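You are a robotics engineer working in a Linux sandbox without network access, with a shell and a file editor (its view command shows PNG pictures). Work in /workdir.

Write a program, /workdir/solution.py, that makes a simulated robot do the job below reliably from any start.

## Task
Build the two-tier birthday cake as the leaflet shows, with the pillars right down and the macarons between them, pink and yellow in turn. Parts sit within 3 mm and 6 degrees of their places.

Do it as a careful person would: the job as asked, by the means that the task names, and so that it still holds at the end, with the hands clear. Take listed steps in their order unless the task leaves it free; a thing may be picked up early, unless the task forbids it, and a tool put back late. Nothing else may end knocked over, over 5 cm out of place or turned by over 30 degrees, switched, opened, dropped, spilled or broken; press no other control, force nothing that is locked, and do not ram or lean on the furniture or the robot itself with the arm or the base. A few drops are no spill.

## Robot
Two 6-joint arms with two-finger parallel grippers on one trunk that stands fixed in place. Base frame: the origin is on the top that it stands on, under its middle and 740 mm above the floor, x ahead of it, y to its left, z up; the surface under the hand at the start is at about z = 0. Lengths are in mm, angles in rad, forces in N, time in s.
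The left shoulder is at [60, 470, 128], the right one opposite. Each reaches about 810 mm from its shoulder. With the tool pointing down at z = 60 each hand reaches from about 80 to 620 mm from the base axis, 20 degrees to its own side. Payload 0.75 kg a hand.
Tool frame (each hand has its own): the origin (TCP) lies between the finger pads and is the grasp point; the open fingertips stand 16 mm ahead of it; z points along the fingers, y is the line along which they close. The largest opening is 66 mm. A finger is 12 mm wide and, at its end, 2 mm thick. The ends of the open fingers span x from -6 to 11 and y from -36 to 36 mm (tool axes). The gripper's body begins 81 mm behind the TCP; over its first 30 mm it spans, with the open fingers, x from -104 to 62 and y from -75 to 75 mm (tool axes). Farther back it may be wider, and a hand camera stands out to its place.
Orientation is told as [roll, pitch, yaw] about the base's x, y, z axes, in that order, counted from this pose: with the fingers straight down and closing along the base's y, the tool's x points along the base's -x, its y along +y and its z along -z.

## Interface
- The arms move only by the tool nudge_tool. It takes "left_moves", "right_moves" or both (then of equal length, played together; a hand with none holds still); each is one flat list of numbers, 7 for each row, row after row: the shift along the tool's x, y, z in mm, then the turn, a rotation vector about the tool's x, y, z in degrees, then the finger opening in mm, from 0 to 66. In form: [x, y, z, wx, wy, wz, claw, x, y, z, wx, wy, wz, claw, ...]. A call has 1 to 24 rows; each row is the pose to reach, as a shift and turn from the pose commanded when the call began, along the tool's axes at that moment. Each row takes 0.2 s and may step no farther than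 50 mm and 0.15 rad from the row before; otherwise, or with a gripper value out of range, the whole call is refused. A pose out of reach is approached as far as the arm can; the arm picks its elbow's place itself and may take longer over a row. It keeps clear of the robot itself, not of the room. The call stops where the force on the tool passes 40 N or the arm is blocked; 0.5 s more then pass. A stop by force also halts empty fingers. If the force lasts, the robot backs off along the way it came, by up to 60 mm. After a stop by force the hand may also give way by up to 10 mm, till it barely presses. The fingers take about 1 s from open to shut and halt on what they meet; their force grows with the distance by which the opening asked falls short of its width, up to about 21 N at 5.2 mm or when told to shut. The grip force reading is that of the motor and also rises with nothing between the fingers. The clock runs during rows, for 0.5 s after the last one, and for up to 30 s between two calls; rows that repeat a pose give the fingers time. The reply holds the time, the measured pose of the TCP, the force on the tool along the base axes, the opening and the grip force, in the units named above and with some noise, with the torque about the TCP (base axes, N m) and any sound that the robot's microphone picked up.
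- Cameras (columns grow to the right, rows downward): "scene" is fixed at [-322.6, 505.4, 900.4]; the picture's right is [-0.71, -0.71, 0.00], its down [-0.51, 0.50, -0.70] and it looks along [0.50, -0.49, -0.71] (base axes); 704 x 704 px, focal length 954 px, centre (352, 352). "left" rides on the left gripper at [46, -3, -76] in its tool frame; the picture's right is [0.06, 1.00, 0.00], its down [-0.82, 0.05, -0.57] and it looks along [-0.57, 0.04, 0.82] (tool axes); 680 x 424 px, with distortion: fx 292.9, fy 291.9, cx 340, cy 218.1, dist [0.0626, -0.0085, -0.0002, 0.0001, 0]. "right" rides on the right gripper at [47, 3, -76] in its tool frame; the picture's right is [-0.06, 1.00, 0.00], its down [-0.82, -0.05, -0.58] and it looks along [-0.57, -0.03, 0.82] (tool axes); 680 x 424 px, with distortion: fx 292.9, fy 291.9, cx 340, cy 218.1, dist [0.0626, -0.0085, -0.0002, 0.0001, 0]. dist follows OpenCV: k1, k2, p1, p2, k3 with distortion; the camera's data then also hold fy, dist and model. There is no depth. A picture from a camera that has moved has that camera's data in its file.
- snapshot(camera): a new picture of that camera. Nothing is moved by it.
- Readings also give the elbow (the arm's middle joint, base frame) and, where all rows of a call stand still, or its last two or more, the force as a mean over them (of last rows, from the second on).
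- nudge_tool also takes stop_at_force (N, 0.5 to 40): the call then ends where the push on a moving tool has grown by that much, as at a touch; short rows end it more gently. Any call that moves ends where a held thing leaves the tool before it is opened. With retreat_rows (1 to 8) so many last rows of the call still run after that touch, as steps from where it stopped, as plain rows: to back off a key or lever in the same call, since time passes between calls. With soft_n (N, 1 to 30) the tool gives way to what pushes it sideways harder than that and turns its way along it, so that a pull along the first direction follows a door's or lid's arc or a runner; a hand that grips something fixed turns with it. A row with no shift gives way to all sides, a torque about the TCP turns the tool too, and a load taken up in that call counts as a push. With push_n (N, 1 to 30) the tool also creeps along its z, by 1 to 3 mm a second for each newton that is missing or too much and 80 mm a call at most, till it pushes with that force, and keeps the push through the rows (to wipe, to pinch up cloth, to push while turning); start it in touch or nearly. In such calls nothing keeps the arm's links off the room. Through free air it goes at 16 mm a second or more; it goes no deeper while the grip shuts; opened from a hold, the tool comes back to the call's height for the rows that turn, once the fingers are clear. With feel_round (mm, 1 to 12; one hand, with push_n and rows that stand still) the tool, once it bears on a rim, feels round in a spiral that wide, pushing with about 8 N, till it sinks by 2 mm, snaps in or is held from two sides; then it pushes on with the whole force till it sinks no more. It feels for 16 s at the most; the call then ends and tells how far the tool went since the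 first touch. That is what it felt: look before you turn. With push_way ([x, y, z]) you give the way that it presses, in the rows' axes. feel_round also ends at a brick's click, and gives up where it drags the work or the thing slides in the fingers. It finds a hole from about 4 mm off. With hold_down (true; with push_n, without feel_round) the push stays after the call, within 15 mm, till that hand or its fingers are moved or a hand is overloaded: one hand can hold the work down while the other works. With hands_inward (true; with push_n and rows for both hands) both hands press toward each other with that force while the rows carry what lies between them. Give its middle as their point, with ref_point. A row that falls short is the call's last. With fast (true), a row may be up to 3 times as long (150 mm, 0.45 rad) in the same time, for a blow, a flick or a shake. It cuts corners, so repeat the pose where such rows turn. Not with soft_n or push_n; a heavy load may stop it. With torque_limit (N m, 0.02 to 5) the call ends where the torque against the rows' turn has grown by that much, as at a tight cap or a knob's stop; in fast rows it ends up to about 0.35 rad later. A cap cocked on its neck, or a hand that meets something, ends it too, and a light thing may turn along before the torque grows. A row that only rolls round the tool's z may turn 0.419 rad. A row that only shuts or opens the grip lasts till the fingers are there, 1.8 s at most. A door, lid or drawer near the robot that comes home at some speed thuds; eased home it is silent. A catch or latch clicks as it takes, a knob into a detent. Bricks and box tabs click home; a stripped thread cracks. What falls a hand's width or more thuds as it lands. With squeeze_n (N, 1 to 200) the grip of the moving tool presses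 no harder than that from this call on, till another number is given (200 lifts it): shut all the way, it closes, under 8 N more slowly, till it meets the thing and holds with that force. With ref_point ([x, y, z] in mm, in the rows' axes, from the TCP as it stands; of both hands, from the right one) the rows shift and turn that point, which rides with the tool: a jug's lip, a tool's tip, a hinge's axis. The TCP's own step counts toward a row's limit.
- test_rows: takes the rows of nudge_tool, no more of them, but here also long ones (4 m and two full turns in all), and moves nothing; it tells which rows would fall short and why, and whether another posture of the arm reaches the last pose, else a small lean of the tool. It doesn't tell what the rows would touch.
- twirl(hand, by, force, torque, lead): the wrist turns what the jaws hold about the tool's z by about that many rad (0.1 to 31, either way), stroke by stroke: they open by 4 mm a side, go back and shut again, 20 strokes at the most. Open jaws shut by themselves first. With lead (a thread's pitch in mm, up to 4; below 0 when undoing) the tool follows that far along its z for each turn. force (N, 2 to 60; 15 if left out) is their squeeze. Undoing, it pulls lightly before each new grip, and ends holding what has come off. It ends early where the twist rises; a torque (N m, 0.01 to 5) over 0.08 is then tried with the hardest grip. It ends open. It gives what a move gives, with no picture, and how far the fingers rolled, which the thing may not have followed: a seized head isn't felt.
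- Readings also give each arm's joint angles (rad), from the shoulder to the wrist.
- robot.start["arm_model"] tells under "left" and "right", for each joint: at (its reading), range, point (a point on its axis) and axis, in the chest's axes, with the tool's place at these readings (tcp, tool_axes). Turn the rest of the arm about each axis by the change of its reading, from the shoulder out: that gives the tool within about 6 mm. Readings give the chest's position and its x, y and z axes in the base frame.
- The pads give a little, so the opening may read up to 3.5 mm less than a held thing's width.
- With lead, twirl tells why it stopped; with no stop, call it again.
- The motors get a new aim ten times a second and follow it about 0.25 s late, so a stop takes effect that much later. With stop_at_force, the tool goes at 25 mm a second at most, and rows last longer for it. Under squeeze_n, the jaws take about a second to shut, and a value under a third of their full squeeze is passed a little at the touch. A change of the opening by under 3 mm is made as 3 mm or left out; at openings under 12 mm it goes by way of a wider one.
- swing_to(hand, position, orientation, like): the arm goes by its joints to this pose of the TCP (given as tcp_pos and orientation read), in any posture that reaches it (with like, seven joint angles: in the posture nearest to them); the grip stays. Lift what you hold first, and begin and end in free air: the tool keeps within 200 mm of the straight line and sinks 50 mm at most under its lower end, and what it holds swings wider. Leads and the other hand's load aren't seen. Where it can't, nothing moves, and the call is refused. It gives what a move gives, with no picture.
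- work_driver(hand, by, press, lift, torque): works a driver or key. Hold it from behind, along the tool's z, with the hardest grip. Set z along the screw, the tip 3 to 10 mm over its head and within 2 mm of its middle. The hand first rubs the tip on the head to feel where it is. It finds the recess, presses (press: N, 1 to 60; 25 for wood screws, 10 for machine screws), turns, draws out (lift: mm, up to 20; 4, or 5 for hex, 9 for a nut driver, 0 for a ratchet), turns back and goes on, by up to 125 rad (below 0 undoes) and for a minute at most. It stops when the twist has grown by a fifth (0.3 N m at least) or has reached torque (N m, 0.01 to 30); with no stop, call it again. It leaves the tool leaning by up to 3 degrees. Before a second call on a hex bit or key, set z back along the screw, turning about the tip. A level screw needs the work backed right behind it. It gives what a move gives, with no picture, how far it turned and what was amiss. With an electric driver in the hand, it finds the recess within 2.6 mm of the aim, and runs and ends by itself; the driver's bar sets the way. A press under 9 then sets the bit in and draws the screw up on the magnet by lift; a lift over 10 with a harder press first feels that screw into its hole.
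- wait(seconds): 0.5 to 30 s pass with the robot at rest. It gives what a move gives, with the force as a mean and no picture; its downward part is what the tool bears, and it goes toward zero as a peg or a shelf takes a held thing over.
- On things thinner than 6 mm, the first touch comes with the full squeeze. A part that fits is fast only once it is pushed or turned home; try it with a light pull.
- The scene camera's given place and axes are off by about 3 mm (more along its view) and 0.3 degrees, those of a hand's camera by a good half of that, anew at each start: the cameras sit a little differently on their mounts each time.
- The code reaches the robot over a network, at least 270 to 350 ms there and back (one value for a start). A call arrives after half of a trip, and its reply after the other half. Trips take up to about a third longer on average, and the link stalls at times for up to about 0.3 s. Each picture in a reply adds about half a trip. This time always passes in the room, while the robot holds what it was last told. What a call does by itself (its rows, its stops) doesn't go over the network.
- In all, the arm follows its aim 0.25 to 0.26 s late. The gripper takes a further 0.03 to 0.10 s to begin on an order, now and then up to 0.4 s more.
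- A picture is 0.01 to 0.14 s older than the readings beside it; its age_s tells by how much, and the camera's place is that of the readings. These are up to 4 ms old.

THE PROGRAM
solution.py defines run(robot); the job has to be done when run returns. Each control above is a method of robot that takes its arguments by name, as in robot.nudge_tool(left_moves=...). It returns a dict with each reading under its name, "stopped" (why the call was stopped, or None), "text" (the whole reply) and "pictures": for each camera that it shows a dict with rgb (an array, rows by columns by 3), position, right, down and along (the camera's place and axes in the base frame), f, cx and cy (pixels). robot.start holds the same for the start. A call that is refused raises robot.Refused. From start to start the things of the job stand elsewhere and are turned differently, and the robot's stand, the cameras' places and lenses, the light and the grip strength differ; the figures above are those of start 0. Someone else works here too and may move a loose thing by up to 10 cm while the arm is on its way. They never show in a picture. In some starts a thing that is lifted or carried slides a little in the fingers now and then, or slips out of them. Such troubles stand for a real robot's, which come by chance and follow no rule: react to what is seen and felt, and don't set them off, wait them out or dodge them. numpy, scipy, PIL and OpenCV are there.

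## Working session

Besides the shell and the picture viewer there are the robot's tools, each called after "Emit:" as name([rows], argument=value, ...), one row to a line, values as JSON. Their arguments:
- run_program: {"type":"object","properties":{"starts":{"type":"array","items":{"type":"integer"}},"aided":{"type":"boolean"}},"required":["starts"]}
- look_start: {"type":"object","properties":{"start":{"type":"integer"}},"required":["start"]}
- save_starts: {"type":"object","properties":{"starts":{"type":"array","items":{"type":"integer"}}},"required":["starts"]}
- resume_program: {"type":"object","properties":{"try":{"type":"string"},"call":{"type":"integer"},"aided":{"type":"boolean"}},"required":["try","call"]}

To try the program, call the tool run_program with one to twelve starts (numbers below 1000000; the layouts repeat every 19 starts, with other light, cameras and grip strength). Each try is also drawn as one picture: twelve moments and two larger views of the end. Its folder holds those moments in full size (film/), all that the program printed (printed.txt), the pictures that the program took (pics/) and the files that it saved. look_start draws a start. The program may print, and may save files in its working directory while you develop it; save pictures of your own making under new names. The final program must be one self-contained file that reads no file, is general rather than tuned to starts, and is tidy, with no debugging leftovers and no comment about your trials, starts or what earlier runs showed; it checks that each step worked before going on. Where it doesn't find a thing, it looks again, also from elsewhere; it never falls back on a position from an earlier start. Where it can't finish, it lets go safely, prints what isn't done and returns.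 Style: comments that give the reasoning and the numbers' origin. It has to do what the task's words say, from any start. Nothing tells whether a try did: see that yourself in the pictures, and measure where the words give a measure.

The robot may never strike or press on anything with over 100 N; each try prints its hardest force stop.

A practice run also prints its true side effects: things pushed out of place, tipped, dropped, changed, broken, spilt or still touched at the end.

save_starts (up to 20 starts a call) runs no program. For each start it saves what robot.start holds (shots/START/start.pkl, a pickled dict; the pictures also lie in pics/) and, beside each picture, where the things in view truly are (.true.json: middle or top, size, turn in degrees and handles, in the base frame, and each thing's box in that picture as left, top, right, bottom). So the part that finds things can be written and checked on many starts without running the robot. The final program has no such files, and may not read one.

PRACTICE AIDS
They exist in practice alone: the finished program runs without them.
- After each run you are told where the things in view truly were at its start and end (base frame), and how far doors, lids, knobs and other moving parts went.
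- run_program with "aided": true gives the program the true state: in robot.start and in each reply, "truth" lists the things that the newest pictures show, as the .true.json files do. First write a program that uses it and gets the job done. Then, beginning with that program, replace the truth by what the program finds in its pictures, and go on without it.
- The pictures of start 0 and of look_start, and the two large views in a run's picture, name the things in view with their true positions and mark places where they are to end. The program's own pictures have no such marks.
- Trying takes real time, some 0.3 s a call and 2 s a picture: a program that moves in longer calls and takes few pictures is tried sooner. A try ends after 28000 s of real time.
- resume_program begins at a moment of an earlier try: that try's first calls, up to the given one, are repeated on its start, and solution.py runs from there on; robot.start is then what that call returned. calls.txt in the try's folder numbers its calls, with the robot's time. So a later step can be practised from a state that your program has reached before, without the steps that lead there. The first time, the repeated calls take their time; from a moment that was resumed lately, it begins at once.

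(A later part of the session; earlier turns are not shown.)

```bash
cd /workdir && cat src/40_things.py src/50_moves.py
```

```text
# ------------------------------------------------------------------------------------------------
# The things. Their sizes are measured on the parts; their places on the leaflet's "from above".
# ------------------------------------------------------------------------------------------------

CAKE_TOP = 70.0
PILLAR_HOLES = np.array([[40.0, 40, CAKE_TOP], [-40, 40, CAKE_TOP], [-40, -40, CAKE_TOP], [40, -40, CAKE_TOP]])
MACARON_RING = 72.0
MACARON_HEIGHT = 21.0
RISER_TOP = 50.0
PLATE_RADIUS, RIM_TOP, TIER_TOP = 72.0, 15.5, 46.0      # the tier's frame is on the plate's underside
STAR_HOLE = np.array([0.0, 0, TIER_TOP])
CANDLE_HOLES = np.array([STAR_HOLE + 30 * heading(k * np.pi / 2) for k in range(4)])


def drum(radius, low, high):
    return slab(0, 0, low, high, radius)


def slab(half_x, half_y, low, high, rounding=0.0, seat=np.eye(4)):
    """A solid to keep clear of: its pose, and the half sides, rounding and half height of a prism."""
    return seat @ pose([0, 0, (low + high) / 2]), (half_x, half_y, rounding, (high - low) / 2)


def cuboid(half_x, half_y, low, high):
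    return np.array(list(itertools.product((-half_x, half_x), (-half_y, half_y), (low, high))), float)


class Shape:
    """What a kind of thing looks like (pieces) and what room it takes (solids)."""

    def __init__(self, name, pieces, solids, **measures):
        self.name, self.pieces, self.solids = name, pieces, solids
        vars(self).update(measures)


def star_points():
    """The five points of the star, whose middle is 95.3 mm up the stick; they stand 20.7 mm out."""
    corners = ((20.7, 0), (10.5, np.pi / 5), (10.5, -np.pi / 5), (0.1, np.pi))
    return [("gold", np.array([(radius * np.sin(way + offset), side, 95.3 + radius * np.cos(way + offset))
                               for side in (-3.3, 3.3) for radius, offset in corners]))
            for way in np.arange(5) * 2 * np.pi / 5]


CAKE = Shape("large cake",
             [("blue", turned([(11, 95.5), (64, 95.5), (68.3, 93.8), (CAKE_TOP, 89.5)], 72))]
             + [("sponge", ring(7.5, CAKE_TOP, 24, hole)) for hole in PILLAR_HOLES],
             [drum(96, 0, CAKE_TOP), drum(118, 0, 12)])
TIER = Shape("top tier",
             [("white", turned([(0, PLATE_RADIUS), (RIM_TOP, PLATE_RADIUS)], 48)),
              ("white", turned([(RIM_TOP, 46.6), (42, 46.6), (TIER_TOP, 42.6)], 36))]
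             + [("sponge", ring(4.6, TIER_TOP, 16, hole)) for hole in (*CANDLE_HOLES, STAR_HOLE)]
             + [("gold", turned([(4.2, 5), (5.7, 3)], 16, hole)) for hole in PILLAR_HOLES],
             [drum(46.6, 0, TIER_TOP), drum(PLATE_RADIUS, -8, RIM_TOP)])
RISER = Shape("riser", [], [drum(39, 0, RISER_TOP)])
MACARONS = {colour: Shape(colour + " macaron",
                          [(colour, turned([(0, 14), (5.3, 17.8), (15.7, 17.8), (19.3, 15.6), (MACARON_HEIGHT, 11)], 24))],
                          [drum(18, 0, MACARON_HEIGHT)], colour=colour)
            for colour in ("pink", "yellow")}

# A rod's frame is at its tip, z along it. `spike` goes into the cake, and it may be gripped at the
# heights `holds`, where it is `width` thick. Lying down, its axis is at the heights `lying` at
# both ends.
PILLAR = Shape("pillar",
               [("white", turned([(49, 8), (105, 8), (110, 4)], 16)), ("white", turned([(4, 6.1), (49, 6.1)], 16))],
               [drum(8, 49, 110), drum(6.1, 0, 49)],
               long=110.0, spike=49.0, holds=(92.0, 80.0, 68.0), width=16.0, lying=(8.0, 8.0))
CANDLE = Shape("candle",
               [("red", turned([(31.5, 4.5), (70, 4.5), (75, 1.2)], 16)), ("white", turned([(22, 7), (31.5, 7)], 16)),
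                ("white", turned([(0, 1), (5, 2.8), (22, 2.8)], 12))],
               [drum(4.5, 31, 81), drum(7, 22, 32), drum(2.8, 0, 22)],
               long=81.0, spike=22.0, holds=(67.0, 55.0, 43.0), width=9.0, lying=(8.8, 3.9))
STAR = Shape("star",
             [("gold", turned([(0, 1), (5, 2.8), (22, 2.8)], 12)), ("gold", turned([(22, 7), (33, 7)], 16)),
              ("gold", turned([(33, 3.4), (85, 3.4)], 12))] + star_points(),
             [slab(20, 4, 96, 106), slab(13, 4, 78, 116), drum(3.4, 33, 85), drum(7, 22, 33), drum(2.8, 0, 22)],
             long=116.0, spike=22.0, holds=(98.0, 56.0, 46.0), width=7.0, lying=(8.0, 3.8))

# The rods stand 4 mm above the work top, in the `slots` along their block.
PILLAR_BLOCK = Shape("pillar block", [("wood", cuboid(90, 25, 0, 36))], [slab(90, 25, 0, 36)],
                     top=36.0, rod=PILLAR, slots=(-67.5, -22.5, 22.5, 67.5))
CANDLE_BLOCK = Shape("candle block", [("wood", cuboid(100, 25, 0, 26))], [slab(100, 25, 0, 26)],
                     top=26.0, rod=CANDLE, slots=(-80.0, -40.0, 40.0, 80.0))
ROD_FOOT = 4.0

# The leaflet's frame is at the middle of its lower edge, x into it; its face leans back.
LEAFLET_FACE = pose((0, 0, 0), turn([0, np.radians(25), 0]))
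LEAFLET = Shape("leaflet", [("white", apply(LEAFLET_FACE, cuboid(0.5, 210, 0, 297)))],
                [slab(50, 210, -50, 297, seat=LEAFLET_FACE @ pose([50, 0, 0]))])

# The robot's own feet and its trunk, which leans back from its foot.
ROBOT = Shape("robot", [], [slab(0, 0, 0, 85, 105, pose([60, side * 470, 0])) for side in (-1, 1)]
              + [drum(55, 0, 50), slab(0, 0, 0, 800, 24, pose((0, 0, 0), turn([0, -0.2, 0])))])

# A finger's sections: z, from and to in x, and from and to in y counted from half the opening.
FINGER = np.array([[16.6, -1.15, 8.55, -0.3, 1.7], [-19.4, -15.9, 15.8, 4.0, 17.2]])
FINGER_ROOT = np.array([[-19.4, -15.9, 15.8, 4.0, 17.2], [-40, -24.5, 24.5, 6.5, 29], [-68, -24.5, 28, 8, 30]])
FINGER_ROOM = np.array([[16.6, -2, 9, 0, 2], [0, -8.5, 15, 0, 9.5], [-20, -16, 25, 1, 17.5], [-40, -24, 34, 3, 27],
                        [-80, -22, 26, 5, 28]])
PAD = np.array([3.6, 0.0, 9.0])      # the middle of the fingers' solid ends, where they hold best

# The rest of a hand as balls (x, y, z, radius): its rail, its two cameras and its body.
HAND_BALLS = np.array([(x, y, -88, 20) for x in (-6, 12) for y in np.linspace(-61, 61, 7)]
                      + [(50, 0, -84, 15), (-80, -12, -116, 36), (-80, 12, -116, 36), (-45, 0, -140, 26)]
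                      + [(0, 0, z, 36) for z in (-130, -165, -200)], float)


def finger_corners(sections, opening, side):
    return np.array([(x, side * (opening / 2 + y), section[0])
                     for section in sections for x in section[1:3] for y in section[3:5]])


def finger_balls():
    """Balls of 1 mm on the skin of one shut finger, closer together near its end."""
    balls = []
    for z in (16, 12, 8, 4, 0, -5, -10, -16, -23, -31, -40, -50, -62, -75):
        low_x, high_x, low_y, high_y = (np.interp(-z, -FINGER_ROOM[:, 0], column) for column in FINGER_ROOM.T[1:])
        apart = 4.5 if z > -12 else 8.0
        xs = np.linspace(low_x + 1, high_x - 1, int((high_x - low_x) / apart) + 2)
        ys = np.linspace(low_y + 1, high_y - 1, int((high_y - low_y) / apart) + 2)
        balls += [(x, y, z, 1.0) for x in xs for y in ys if x in (xs[0], xs[-1]) or y in (ys[0], ys[-1])]
    return np.array(balls)


FINGER_BALLS = finger_balls()


def hand_balls(opening):
    finger = FINGER_BALLS + [0, opening / 2, 0, 0]
    return np.vstack([finger, finger * [1, -1, 1, 1], HAND_BALLS])


def arm_bodies(arm, own):
    """The corners of convex bodies that make up the arm, or in its own pictures just the fingers."""
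    tool, points, _ = arm.truly(arm.angles)
    bodies = [apply(tool, finger_corners(sections, arm.gap, side))
              for sections in (FINGER, FINGER_ROOT) for side in (-1, 1)]
    if not own:
        cube = cuboid(1, 1, -1, 1)
        bodies += [apply(tool, ball[:3] + cube * ball[3]) for ball in HAND_BALLS]
        bodies += [np.vstack([points[j] + 35 * cube, points[k] + 35 * cube]) for j, k in ((1, 2), (2, 4))]
    return bodies


def thing_balls(shape):
    """A carried thing as balls, in its own frame."""
    balls = []
    for seat, (half_x, half_y, rounding, half_height) in shape.solids:
        radius = min(rounding + half_y, 10)
        heights = np.linspace(-1, 1, int(half_height / radius) + 2) * max(half_height - radius, 0)
        spots = ring(rounding - radius, 0, 24) if rounding > radius else np.outer([-1, 0, 1], [max(half_x - radius, 0), 0, 0])
        balls += [(*apply(seat, spot + UP * height), radius) for spot in np.unique(spots, axis=0) for height in heights]
    return np.array(balls)


def moved(frame, balls):
    return np.c_[apply(frame, balls[:, :3]), balls[:, 3]]


def arm_balls(arm, angles, opening, load=None):
    """The whole arm as balls in the base frame; `load` is balls that ride with the tool."""
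    tool, points, _ = arm.chain(angles + arm.calibration.value[:6])
    links = np.vstack([np.linspace(points[1], points[2], 8)[4:], np.linspace(points[2], points[4], 8)[1:]])
    hand = hand_balls(opening) if load is None else np.vstack([hand_balls(opening), load])
    return np.vstack([moved(tool, hand), np.c_[links, np.full(len(links), 36.0)]])


class Room:
    """The work top, these things and some loose balls, to measure clearance against."""

    def __init__(self, things, balls=None):
        solids = [(thing.frame() @ seat, sizes) for thing in things for seat, sizes in thing.shape.solids]
        self.backs = np.array([inverse(frame) for frame, _ in solids])
        self.sizes = np.array([sizes for _, sizes in solids])
        self.owners = [thing for thing in things for _ in thing.shape.solids]
        self.balls = balls

    def distances(self, points, solids=slice(None)):
        """From each of these solids to each point; below zero the point is in it."""
        backs = self.backs[solids]
        local = np.abs(points @ backs[:, :3, :3].transpose(0, 2, 1) + backs[:, None, :3, 3])
        half_x, half_y, rounding, half_height = self.sizes[solids].T[..., None]
        across = outside(local[..., 0] - half_x, local[..., 1] - half_y) - rounding
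        return outside(across, local[..., 2] - half_height)

    def gaps(self, balls):
        """For each ball, the free way to the nearest thing, or to the work top."""
        gaps = np.minimum(self.distances(balls[:, :3]).min(axis=0), balls[:, 2])
        if self.balls is not None:
            gaps = np.minimum(gaps, (cdist(balls[:, :3], self.balls[:, :3]) - self.balls[:, 3]).min(axis=1))
        return gaps - balls[:, 3]

    def gap(self, balls):
        return self.gaps(balls).min()

    def in_sight(self, eye, points, owner=None):
        """Which points an eye sees, by walking along each line of sight as far as is surely free."""
        lengths = np.linalg.norm(eye - points, axis=1)
        ways, seen = np.full(len(points), 0.5), np.ones(len(points), bool)
        # A thing's outline grazes its own solids, so these have to be entered by 2 mm to hide it.
        slack = np.array([2.0 * (thing is owner) for thing in self.owners])[:, None]
        for _ in range(22):
            free = (self.distances(points + (eye - points) * np.minimum(ways / lengths, 1)[:, None]) + slack).min(axis=0)
            seen &= free > -0.8
            ways += np.maximum(free, 2.5)
        return seen


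def outside(a, b):
    """The signed distance from the quarter plane where both are below zero."""
    return np.hypot(np.maximum(a, 0), np.maximum(b, 0)) + np.minimum(np.maximum(a, b), 0)


# ------------------------------------------------------------------------------------------------
# Getting about and looking, among the things that are known
# ------------------------------------------------------------------------------------------------

TRAVEL_GAP = 22.0         # fast moves cut corners by up to a centimetre
SIGHT_PIXEL = (340, 125)  # a spot of a hand's picture that the open fingers leave a wide field around


class Trouble(Exception):
    """A step did not work out; the message says how."""


def aimed(arm, target, distance, yaw, lean, pixel=SIGHT_PIXEL):
    """The tool's pose from which its camera has the target at this distance and pixel."""
    axes = tool_axes(yaw, lean)
    ray = unit([(pixel[0] - 340) / 292, (pixel[1] - 218) / 292, 1])
    return pose(target - axes @ apply(arm.camera, ray * distance), axes)


def backed(tool, way):
    return tool @ pose([0, 0, -way])


def coarse(balls):
    """Fewer and larger balls that still hold a hand's fingers."""
    fine = balls[:, 3] < 2
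    return np.vstack([balls[fine][::7] + [0, 0, 0, 5], balls[~fine]])


class Scene(Body):
    """The arms among the things."""

    def __init__(self, robot):
        super().__init__(robot)
        self.things = [Thing(ROBOT, np.eye(4))]

    def room(self, without=(), balls=None):
        """What stands about; what a hand holds counts as part of that arm."""
        return Room([thing for thing in self.things if thing not in without and not thing.holder], balls)

    def balls(self, arm, angles=None):
        load = moved(arm.held.local, thing_balls(arm.held.shape)) if arm.held else None
        return arm_balls(arm, arm.angles if angles is None else angles, max(arm.gap, arm.opening), load)

    def rest_posture(self, arm):
        """High on the arm's own side, out of the other's way."""
        side = np.sign(arm.shoulder[1])
        return arm.posture(pose([215, side * 350, 290], tool_axes(-side * 0.6, 0.15)))

    def route(self, arm, goal, room):
        """Postures that lead to the goal clear of the room: directly, or with the shoulder raised."""
        start = arm.angles
        ends = [room.gap(self.balls(arm, angles)) for angles in (start, goal)]
        raises = sorted(itertools.product((0, 0.15, 0.3, 0.55), repeat=2), key=sum)
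        for detour, (first, last) in itertools.product(([], [self.rest_posture(arm)]), raises):
            way = [start, start - np.eye(6)[1] * first, *detour, goal - np.eye(6)[1] * last, goal]
            postures = arm.paced(way, 16.0)
            # Near both ends the way cannot be freer than the ends themselves are.
            steps = np.arange(len(postures))
            needs = np.minimum(TRAVEL_GAP, np.minimum(ends[0] + 2.0 * steps, ends[1] + 2.0 * steps[::-1] - 2) - 1.5)
            order = np.argsort(steps % 4, kind="stable")
            if all(room.gap(self.balls(arm, postures[k])) >= needs[k] for k in order):
                return way
        return None

    def travel(self, arm, goal, step=40.0):
        """Takes an arm to a pose or a posture, sending the other one to rest if that is in the way."""
        if goal.ndim == 2:
            seed = arm.posture(goal)
            goal = arm.solve(goal, arm.angles if seed is None else seed)
        other = self.other(arm)
        room = self.room(balls=coarse(self.balls(other)))
        way = self.route(arm, goal, room) if room.gap(self.balls(arm, goal)) > 0 else None
        if way is None and np.abs(other.angles - self.rest_posture(other)).max() > 0.1:
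            aside = self.route(other, self.rest_posture(other), self.room(balls=coarse(self.balls(arm))))
            if aside:
                self.follow(other, aside)
                way = self.route(arm, goal, self.room(balls=coarse(self.balls(other))))
        if way is None:
            raise Trouble(f"the {arm.side} arm has no free way")
        if not self.follow(arm, way, step) or length(arm.tool[:3, 3] - arm.truly(goal)[0][:3, 3]) > 25:
            self.anchor(arm)
            raise Trouble(f"the {arm.side} arm was held up on its way")

    def rest(self, arm):
        if np.abs(arm.angles - self.rest_posture(arm)).max() > 0.1:
            self.travel(arm, self.rest_posture(arm))

    def post(self, arm, targets, liking, distances=(190, 240, 300), busy=None):
        """The posture that sees the targets and is liked best by `liking(line of sight)`.

        `busy` is balls that the other arm will take up meanwhile.
        """
        targets = np.atleast_2d(targets)
        choices = []
        for distance, yaw, lean in itertools.product(distances, np.radians(range(-180, 180, 15)), (0, 0.2, 0.4, 0.6, 0.8)):
            tool = aimed(arm, targets[0], distance, yaw, lean)
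            angles = arm.posture(tool)
            if angles is not None:
                eye = apply(tool, arm.camera[:3, 3])
                effort = 0.15 * np.abs(angles - arm.angles).max() + 0.004 * distance + 0.2 * abs(angles[3])
                choices.append((effort - liking(unit(targets[0] - eye)), angles, eye))
        room = self.room(balls=busy)
        for _, angles, eye in sorted(choices, key=lambda choice: choice[0]):
            if room.gap(self.balls(arm, angles)) > TRAVEL_GAP + 6 and room.in_sight(eye, targets).all():
                sight = np.linspace(targets[0], eye, 30)[1:]
                if busy is None or (cdist(sight, busy[:, :3]) - busy[:, 3]).min() > 0:
                    return angles
        return None

    def observe(self, arms, things, reaches=(8, 5, 3, 2), fixed=(), also=()):
        """Takes a picture with each of these arms and fits the things to them."""
        views = [self.look(arm) for arm in arms]
        return views, self.refit(views, things, reaches, fixed, also)

    def refit(self, views, things, reaches, fixed=(), also=()):
        return fit(views, things, reaches, also, fixed, Room(self.things))
```

```bash
cd /workdir && cat src/55_grips.py src/70_skills.py; cat build.sh dev/h.py dev/w.py dev/dv.py dev/e5.py dev/lay.py
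```

```text
# ------------------------------------------------------------------------------------------------
# Choosing how to hold a rod: pillar, candle or star
# ------------------------------------------------------------------------------------------------

HOVER = 14.0          # a rod's tip stays this far over the cake while its pose is measured
STAND_OFF = 45.0      # the fingers come in, and go out, along their own line for this way
PLAY = 9.0            # how much wider than a rod the fingers open next to other things
ENOUGH_GAP = 10.0     # more clearance than this earns a grip nothing more


def grips_of(shape):
    """The tool's poses in a rod's frame at which the fingers meet nothing but the stretch they hold."""
    room = Room([Thing(shape, pose(1000 * UP))])
    spins = (0, 90) if shape is STAR else (0,)
    grips = []
    for height, spin, lean in itertools.product(shape.holds, spins, (-60, -45, 0, 15, 30, 45, 58, 75, 90)):
        axes = tool_axes(np.radians(spin), np.radians(lean))
        grip = pose(UP * height - axes @ PAD, axes)
        if room.gap(moved(shifted(grip, 1000 * UP), hand_balls(shape.width + 4))) > 1.2:
            grips.append(grip)
    return grips


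def spun(shape, frame):
    """The frames in which the rod is the same as in this one."""
    return [frame @ pose(axes=about_z(spin)) for spin in np.radians(range(0, 360, 180 if shape is STAR else 15))]


def is_lying(frame):
    return frame[2, 2] < 0.5


def ease(arm, room, stations):
    """How well an arm fits at (tool pose, opening) stations: their least clearance, less its strain."""
    postures = []
    for tool, _ in stations:
        postures.append(arm.posture(tool))
        if postures[-1] is None or np.abs(postures[-1] - postures[0]).max() > 0.9:
            return -np.inf
    gap = ENOUGH_GAP
    for angles, (_, opening) in zip(postures, stations):
        gap = min(gap, room.gap(arm_balls(arm, angles, opening)))
        if gap < 1.0:
            return -np.inf
    # Small moves come out coarse near the straight wrist, and with the wrist rolled far round.
    return gap - 6 * max(0.0, 0.7 - min(angles[4] for angles in postures)) - 0.5 * abs(postures[0][3])


def pick_pose(frame, grip):
    """The tool's pose for a grip, drawn back where the fingers would go into the work top."""
    tool = frame @ grip
    lowest = apply(tool, finger_corners(FINGER_ROOM[:1], 20, 1))[:, 2].min()
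    return backed(tool, max(0.0, 0.5 - lowest) / max(-tool[2, 2], 0.3))


def best_pick(arm, room, shape, frame, grip):
    choices = [(-np.inf, None)]
    for turned_frame in spun(shape, frame):
        tool = pick_pose(turned_frame, grip)
        if is_lying(frame):
            if abs(tool[2, 1]) < 0.13 and tool[2, 2] < -0.6:
                # The fingers' ends are meant to reach the work top, so they are judged higher up.
                stations = [(shifted(tool, 7 * UP), shape.width + 16), (backed(tool, STAND_OFF), WIDE_OPEN)]
                choices.append((ease(arm, room, stations) + 4 * tool[2, 2] ** 2 - 2, turned_frame))
        else:
            stations = [(tool, shape.width + 16), (backed(tool, STAND_OFF), shape.width + 16),
                        (shifted(tool, UP * (shape.spike + 20)), shape.width)]
            choices.append((ease(arm, room, stations), turned_frame))
    return max(choices, key=lambda choice: choice[0])


def best_setting(arm, room, shape, seat, grip):
    choices = [(-np.inf, None)]
    for frame in spun(shape, seat):
        tool, rise = frame @ grip, shape.spike + HOVER
        stations = [(shifted(tool, UP * rise), shape.width + 2), (tool, shape.width + PLAY),
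                    (backed(tool, STAND_OFF), shape.width + PLAY), (shifted(tool, UP * rise / 2), shape.width + 2)]
        choices.append((ease(arm, room, stations), frame))
    return max(choices, key=lambda choice: choice[0])


def firmness(shape, grip):
    """A rod is steered best when it is held low, and seen by the hand's camera at a small lean."""
    lean = np.arctan2(-grip[2, 0], -grip[2, 2])
    return -1.5 * abs(lean - 0.5) - 0.02 * (apply(grip, PAD)[2] - shape.spike)


def hands_apart(shape, giving, taking):
    """The least clearance between two hands that hold the same rod, each opening in its turn."""
    gaps = []
    for giver, taker in ((0, 16), (PLAY, 0)):
        one, other = moved(giving, hand_balls(shape.width + giver)), moved(taking, hand_balls(shape.width + taker))
        gaps.append((cdist(one[:, :3], other[:, :3]) - one[:, 3:] - other[:, 3]).min())
    return min(gaps)


def best_meeting(giver, taker, room, shape, giving, taking):
    """Where in the air two arms can both hold a rod, as (ease, the giver's pose, the taker's pose)."""
    best = (-np.inf, None, None)
    for turned_grip in (frame @ taking for frame in spun(shape, np.eye(4))[::1 if shape is STAR else 3]):
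        apart = hands_apart(shape, giving, turned_grip)
        if apart < 3 or giving[:3, 2] @ turned_grip[:3, 2] > 0.35:
            continue
        # Both hands lean alike, each toward its own shoulder.
        across = unit(turned_grip[:3, 2] - giving[:3, 2]) * np.sign(giver.shoulder[1])
        up = -unit(turned_grip[:3, 2] + giving[:3, 2] - 1e-3 * UP)
        level = pose(apply(giving, PAD), np.transpose([np.cross(across, up), across, up]))
        for x, z, tip in itertools.product((170, 230, 290), (230, 290, 350), (-0.6, 0, 0.6)):
            frame = pose([x, 0, z], turn([0, tip, 0])) @ inverse(level)
            first, second = frame @ giving, frame @ turned_grip
            score = min(apart, 6) - 6 - z / 100 + ease(giver, room, [(first, 30), (backed(first, STAND_OFF), 30)])
            if score > best[0]:
                score += ease(taker, room, [(second, 30), (backed(second, STAND_OFF + 20), WIDE_OPEN)]) - ENOUGH_GAP
                score += min(room.gap(moved(frame, thing_balls(shape))) - 35, 0)
                best = max(best, (score, first, second), key=lambda choice: choice[0])
    return best


# ------------------------------------------------------------------------------------------------
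# Handling
# ------------------------------------------------------------------------------------------------

IN_HAND = np.r_[2.5, 0.6, 2.5, 0.02, 0.06, 0.02]       # in the tool's axes: the pads centre a thing in y


def loosened(thing, shift, sink=0.0, tilt=0.0, spin=0.0):
    """Keeps the pose, but doubts it by so much (mm, rad; in the thing's own axes)."""
    thing.put(thing.local, [shift, shift, sink, tilt, tilt, spin], thing.holder)
    return thing


class Builder(Scene):
    def learn_fingers(self, arm):
        """The fingers' ends are in each picture; they tell how the camera sits against them."""
        view = self.look(arm)
        view.blocked[:] = 0
        ends = Shape("fingers", [("black", finger_corners(FINGER, arm.gap, side)) for side in (-1, 1)], [])
        fingers = Thing(ends, np.eye(4), [0.3, 0.05, 0.3, 0, 0, 0], arm)
        return agreement(fit([view], [fingers], (10, 6, 3, 2), [arm.calibration]), fingers)

    def calibrate(self):
        """Each arm views the large cake with its wrist turned this way and that."""
        views = []
        for arm in self.arms:
            self.learn_fingers(arm)
            toward = bearing(self.cake.place - arm.shoulder)
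            for swing, tilt in ((0, 0.8), (-1.2, 0.6), (1.2, 0.6), (0, 0.3), (0.6, 0.5), (-0.6, 1.0)):
                wanted = heading(toward + swing) * np.sin(tilt) - UP * np.cos(tilt)
                angles = self.post(arm, self.cake.place + UP * (CAKE_TOP + 5), lambda sight: 12 * sight @ wanted, (230, 280))
                if angles is not None:
                    self.travel(arm, angles)
                    views.append(self.look(arm))
        loosened(self.cake, 10, spin=0.1)
        return views, fit(views, [self.cake], (24, 12, 8, 5, 3, 2), [arm.calibration for arm in self.arms])

    def hold(self, arm, thing, frame=None):
        """From now on the thing rides with this hand."""
        local = inverse(arm.tool) @ (thing.frame() if frame is None else frame)
        thing.put(local, 1.0, arm)
        # It slides and turns about the pads, not about its own origin.
        lever = np.eye(6)
        lever[:3, 3:] = -np.cross(np.eye(3), local[:3, 3] - PAD)
        axes = np.kron(np.eye(2), local[:3, :3].T)
        thing.error.cov = axes @ lever @ np.diag(IN_HAND ** 2) @ lever.T @ axes.T
        arm.held = thing

    def let_go(self, arm, opening):
        thing, frame = arm.held, arm.held.frame()
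        self.grip(arm, opening)
        thing.put(frame, 1.0)
        arm.held = None


#!/bin/sh
# build.sh            -> solution.py from src
# build.sh dev/x.py   -> src modules 0-7 + dev harness + experiment
cd /workdir
if [ -z "$1" ]; then cat src/*.py > solution.py; else cat src/[0-7]*.py dev/h.py "$@" > solution.py; fi
python3 -c "import ast;ast.parse(open('/workdir/solution.py').read())" && wc -l solution.py
# ---- dev harness ----
import pickle, time, traceback
np.set_printoptions(suppress=True,linewidth=220,precision=2)
def dbg(*a):
    with open('dbg.txt','a') as f: print(*a,file=f)
class Spy:
    """wraps robot: keeps all replies and truth"""
    def __init__(s,r): s.r=r; s.start=r.start; s.Refused=r.Refused; s.truth={}; s.log=[]; s.t=0; s.note(r.start); s.n=0
    def note(s,o):
        names={t['name'] for t in o.get('truth',[])}
        for n in names: s.truth[n]=[t for t in o['truth'] if t['name']==n]
        s.t=o.get('time_s',s.t)
    def __getattr__(s,n):
        f=getattr(s.r,n)
        def g(**k):
            o=f(**k); s.note(o); s.n+=1; s.last=o; return o
        return g
def eye(arm,target,dist,yaw,lean,pixel=(340,130)):
    ax=tool_axes(yaw,lean); cam=arm.camera
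    ray=cam[:3,:3]@unit([(pixel[0]-340)/292,(pixel[1]-218)/292,1])
    return pose(np.array(target)-ax@(cam[:3,3]+ray*dist),ax)
def rep(B,arm,goal,tag):
    T=arm.tool
    dbg('%-10s %s t%.1f miss'%(tag,arm.side[0],B.robot.t),T[:3,3]-goal[:3,3],np.degrees(turn_of(T[:3,:3]@goal[:3,:3].T)),'dq',(arm.angles-arm.solve(goal,arm.angles))*1e3,'q',arm.angles,'F',arm.force,'gap',arm.gap)
def table_gain(view):
    px=view.raw[:130].reshape(-1,3).astype(float)
    return px
def dump(obj,name):
    class P(pickle.Pickler):
        def persistent_id(s,o):
            if isinstance(o,type) and globals().get(o.__name__) is o and o.__module__==Unknown.__module__: return o.__name__
            if isinstance(o,Spy): return 'None'
            if type(o).__name__=='Robot': return 'None'
    with open(name,'wb') as f: P(f).dump(obj)
def load(name):
    class U(pickle.Unpickler):
        def persistent_load(s,n): return globals().get(n)
    with open(name,'rb') as f: return U(f).load()
# ---- dev: world from truth, calibration
def from_truth(S,T):
    fr=lambda t,z=0,per=2*np.pi: pose([*t['centre'][:2],z],about_z(wrap(np.radians(t['yaw']),per)))
    S.cake=Thing(CAKE,fr(T['large blue cake'][0],0,np.pi/2),[3,3,0,0,0,.02])
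    S.tier=Thing(TIER,fr(T['small white cake'][0],50,np.pi/2),[3,3,0,0,0,.02]); S.riser=Thing(RISER,fr(T['small white cake'][0]))
    S.pillars=[Thing(PILLAR,fr(t,4)) for t in T['white cake pillar']]; S.candles=[Thing(CANDLE,fr(t,4)) for t in T['red candle']]
    S.blocks=[Thing(sh,pose([*np.mean([r.place for r in rods],0)[:2],0],rods[0].rough[:3,:3])) for sh,rods in((PILLAR_BLOCK,S.pillars),(CANDLE_BLOCK,S.candles))]
    S.macarons=[Thing(MACARONS[c],fr(t)) for c in MACARONS for t in T.get(c+' macaron',[])]
    S.things+=[S.cake,S.tier,S.riser,*S.pillars,*S.candles,*S.blocks,*S.macarons,Thing(LEAFLET,pose([S.cake.place[0]+185,0,0]))]
    if 'gold star topper' in T:
        t=T['gold star topper'][0]; A=about_z(np.radians(t['yaw']))@turn([np.radians(92),0,0]); S.star=Thing(STAR,pose(np.array(t['centre'])-A[:,2]*58,A)); S.things.append(S.star)
"""dev helpers: load src modules, draw overlays"""
import sys,os,glob,pickle,json
import numpy as np, cv2
np.set_printoptions(suppress=True,linewidth=200,precision=2)
for f in sorted(glob.glob('/workdir/src/[0-7]*.py')): exec(compile(open(f).read(),f,'exec'))
exec(open('/workdir/dev/h.py').read())
def overlay(view,things,views=None,sc=2,box=None):
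    im=cv2.resize(np.clip(view.rgb,0,255).astype(np.uint8),None,fx=sc,fy=sc,interpolation=cv2.INTER_CUBIC)[...,::-1].copy()
    for t in things:
        fr=t.frame(views or [view]); pts,nr,num=outline(view,t.pieces,fr)
        if not len(pts): continue
        px=view.project(apply(fr,pts)); e,g=seek_edges(view,px,nr,np.array([t.pieces[n][0] for n in num]),2)
        for p,q,ok in zip(px,e,g):
            cv2.circle(im,tuple(int(v) for v in np.round((p+.5)*sc-.5)),1,(0,255,0) if ok and np.linalg.norm(p-q)<1.3 else (0,0,255),-1)
    if view.blocked.any():
        cs,_=cv2.findContours(cv2.resize(view.blocked,None,fx=sc,fy=sc,interpolation=cv2.INTER_NEAREST),cv2.RETR_LIST,cv2.CHAIN_APPROX_SIMPLE); cv2.drawContours(im,cs,-1,(255,255,0),1)
    if box: im=im[int(box[1]*sc):int(box[3]*sc),int(box[0]*sc):int(box[2]*sc)]
    return im
def sheet(ims,cols,out):
    H=max(i.shape[0] for i in ims);W=max(i.shape[1] for i in ims)
    rows=-(-len(ims)//cols); M=np.zeros((H*rows,W*cols,3),np.uint8)
    for k,i in enumerate(ims): M[k//cols*H:k//cols*H+i.shape[0],k%cols*W:k%cols*W+i.shape[1]]=i
    cv2.imwrite(out,M)
def measure(views,make,x0,sig,things,iters=6,also=(),reach=2):
    """fit shape numbers x (make(x) sets things' pieces) by alternating with pose fits: coordinate search on edge misses"""
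    from scipy.optimize import least_squares
    x=np.array(x0,float)
    for it in range(iters):
        make(x); M=[]
        for v in views:
            for t in things:
                fr=t.frame([v]); pts,nr,num=outline(v,t.pieces,fr)
                if len(pts)<5: continue
                e,g=seek_edges(v,v.project(apply(fr,pts)),nr,np.array([t.pieces[n][0] for n in num]),reach)
                # each point follows its two nearest corners (segment) 
                W=[]
                for p,n in zip(pts[g],num[g]):
                    C=t.pieces[n][1]; D=C-p; d=np.linalg.norm(D,axis=1)+1e-9; U=D/d[:,None]; G=U@U.T; G=G+1e-6*(d[:,None]+d[None]); a,b=np.unravel_index(G.argmin(),G.shape); W.append((n,a,b,d[a]/(d[a]+d[b])))
                if W: M.append((v,t,W,nr[g],e[g]))
        us=[v.error for v in views]+[t.error for t in things]; 
        u0=[u.value.copy() for u in us]
        def res(y):
            make(y[:len(x)]); out=[(y[:len(x)]-x0)/sig]
            for k,u in enumerate(us):
                u.value=y[len(x)+6*k:len(x)+6*k+6].copy(); out.append(u.value/(VIEW_SPREAD*3 if k<len(views) else things[k-len(views)].sp))
            for v,t,W,nr,e in M:
                off=np.r_[0,np.cumsum([len(p[1]) for p in t.pieces])]; C=np.vstack([p[1] for p in t.pieces]); W=np.array(W); n=W[:,0].astype(int)
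                P=C[off[n]+W[:,1].astype(int)]*(1-W[:,3:])+C[off[n]+W[:,2].astype(int)]*W[:,3:]
                out.append(np.nan_to_num(((v.project(apply(t.frame([v]),P))-e)*nr).sum(1))/0.5)
            return np.concatenate(out)
        y0=np.r_[x,np.concatenate(u0)]
        sc=np.r_[sig,np.tile(VIEW_SPREAD,len(views)),np.concatenate([t.sp for t in things])]; y=y0
        for _ in range(2):
            r=res(y); J=np.array([(res(y+0.01*sc*e)-r)/.01 for e in np.eye(len(y))]).T; w=1/(1+(r/1.5)**2); w[:len(y)]=1
            y=y-sc*np.linalg.solve(J.T@(J*w[:,None]),J.T@(w*r))
        r=res(y); x=y[:len(x)]
        if it==iters-1: print(it,x,'med %.2f'%(0.5*np.median(abs(r))),len(r))
    return x
def run(robot):
    R=Spy(robot); S=Builder(R); V={}
    try: body(R,S,V)
    finally: dump((S,V,R.truth),'log.pkl')
def tru(R,S,name,near):
    R.snapshot(camera='scene'); T=R.truth.get(name,[]); t=min(T,key=lambda t:length(np.array(t['centre'])-near)); return t['centre'],t['tilt'],t['foot_top_z']
def body(R,S,V):
    L,Rt=S.left,S.right; from_truth(S,R.truth)
    L.gain=128/np.array([135,125,101.]); Rt.gain=128/np.array([150,142,121.])
    for a in S.arms: S.anchor(a)
    V['cal'],ta=S.calibrate(); dbg('cake',S.cake.place,agreement(ta,S.cake))
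    for a in S.arms: dbg(np.degrees(a.calibration.value[:6]),a.calibration.value[6:9]*1e3,a.calibration.value[9:12],np.degrees(a.calibration.value[12:]))
    dump(S,'cal.pkl'); dbg('CAL calls',R.n,R.t)
    for n,k in enumerate((3,2)):
        rod=S.pillars[3-n]; seat=S.cake.frame()@pose(PILLAR_HOLES[k]-UP*PILLAR.spike); room=S.room([rod])
        ch=[]
        for g in grips_of(PILLAR):
            p,f=best_pick(L,room,PILLAR,rod.frame(),g)
            if p>0:
                s,f2=best_setting(L,room,PILLAR,seat,g); ch.append((min(p,s)+firmness(PILLAR,g),g,f,f2))
        sc,g,f,seat=max(ch,key=lambda c:c[0]); dbg('grip',sc,apply(g,PAD),np.degrees(np.arctan2(-g[2,0],-g[2,2])))
        rod.put(f,1); L.opening=32; S.travel(L,backed(f@g,STAND_OFF))
        for way in (STAND_OFF,12):
            S.move(L,backed(rod.frame()@g,way)); loosened(rod,3,1,.01); vs,ta=S.observe([L],[rod]); V.setdefault('pick',[]).append((vs,rod.frame())); dbg('rod',rod.place,agreement(ta,rod),np.degrees(rod.error.value[3:]))
        tool=rod.frame()@g; S.move(L,tool,step=10); rep(S,L,tool,'at'); S.settle(L,tool); rep(S,L,tool,'settled')
        S.grip(L,0); rep(S,L,tool,'shut'); dbg(R.last['left_gripper_force']); S.hold(L,rod)
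        S.move(L,shifted(L.tool,UP*55),step=12); rep(S,L,tool,'lifted')
        vs,ta=S.observe([L],[rod]); V.setdefault('held',[]).append((vs,rod.local)); dbg('in hand',rod.error.value[:3],np.degrees(rod.error.value[3:]),agreement(ta,rod))
        hole=apply(seat,UP*PILLAR.spike)
        hov=shifted(seat,UP*(PILLAR.spike+HOVER))@inverse(rod.local); S.travel(L,hov)
        own=heading(bearing(L.tool[:3,2]))
        busy=coarse(np.vstack([S.balls(L),S.balls(L,L.solve(seat@inverse(rod.local),L.angles))]))
        q=S.post(Rt,[hole+UP*6,hole+UP*60],lambda s:2*abs(np.cross(s,own)[2])-2*abs(s[2]+.55),busy=busy+[0,0,0,0]) 
        if q is None: q=S.post(Rt,[hole+UP*6,hole+UP*60],lambda s:2*abs(np.cross(s,own)[2])-2*abs(s[2]+.55),busy=busy[busy[:,2]>hole[2]+40])
        S.travel(Rt,q)
        def see(tag):
            old=S.cake.frame(); loosened(S.cake,1.5,0,0,.01); S.hold(L,rod); vs,ta=S.observe([L,Rt],[S.cake,rod]); F=rod.frame(vs); V.setdefault('ins',[]).append((vs,F,S.cake.frame()))
            rel=inverse(S.cake.frame())@F
            dbg(tag,'tip-hole',rel[:3,3]-PILLAR_HOLES[k],'axis',np.degrees(rel[:2,2]),'slip',rod.error.value[:3],np.degrees(rod.error.value[3:]),'agree %.2f %.2f'%(agreement(ta,rod),agreement(ta,S.cake)),'cake',S.cake.place,'verr',vs[0].error.value[:3],vs[1].error.value[:3],'true',[(t['centre'],t['tilt']) for t in R.truth['white cake pillar'] if length(np.array(t['centre'][:2])-hole[:2])<20])
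            S.hold(L,rod,F); return S.cake.frame()@inverse(old)
        seat=see('hover')@seat
        at=lambda h: shifted(seat,UP*(PILLAR.spike+h))@inverse(rod.local)
        S.move(L,at(4),step=8); dbg(S.settle(L,at(4),rod.local[:3,3])); seat=see('near')@seat; dbg(S.settle(L,at(4),rod.local[:3,3]))
        g0=at(0)
        for h in ((-3,-8,-16,-26,-36,-44,-49,-53,-57,-61) if n==0 else (-6,-30,-52,-56)):
            G=shifted(g0,UP*h); plan,L.way=L.commands(L.paced(L.line([G]),6)); r=S.play({L:plan}); rep(S,L,G,'h%d'%h); dbg('    cmd-read',L.chain(L.command)[0][:3,3]-L.read_pose[:3,3],r['stopped'],r['text'][-80:].replace('\n',' ') if 'click' in r['text'] else '')
            if h in(-26,-49,-61,-56): see('in')
        S.move(L,L.tool); S.let_go(L,25); S.move(L,backed(L.tool,STAND_OFF)); vs=[S.look(L),S.look(Rt)]; V.setdefault('end',[]).append(vs); dbg([(t['centre'],t['tilt'],t['foot_top_z']) for t in R.truth['white cake pillar']],R.truth['large blue cake'])
        rod.put(seat,1)
from dv import *
def layout(i):
    T={}
    for f in glob.glob(f'/workdir/shots/{i}/pics/*.true.json'):
        for t in json.load(open(f))['things']: T[(t['name'],tuple(t['centre']))]=t
    D={}
    for (n,_),t in T.items(): D.setdefault(n,[]).append(t)
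    return D
def start(i): return pickle.load(open(f'/workdir/shots/{i}/start.pkl','rb'))
def fr(t,z=0,per=2*np.pi): return pose([*t['centre'][:2],z],about_z(wrap(np.radians(t['yaw']),per)))
```

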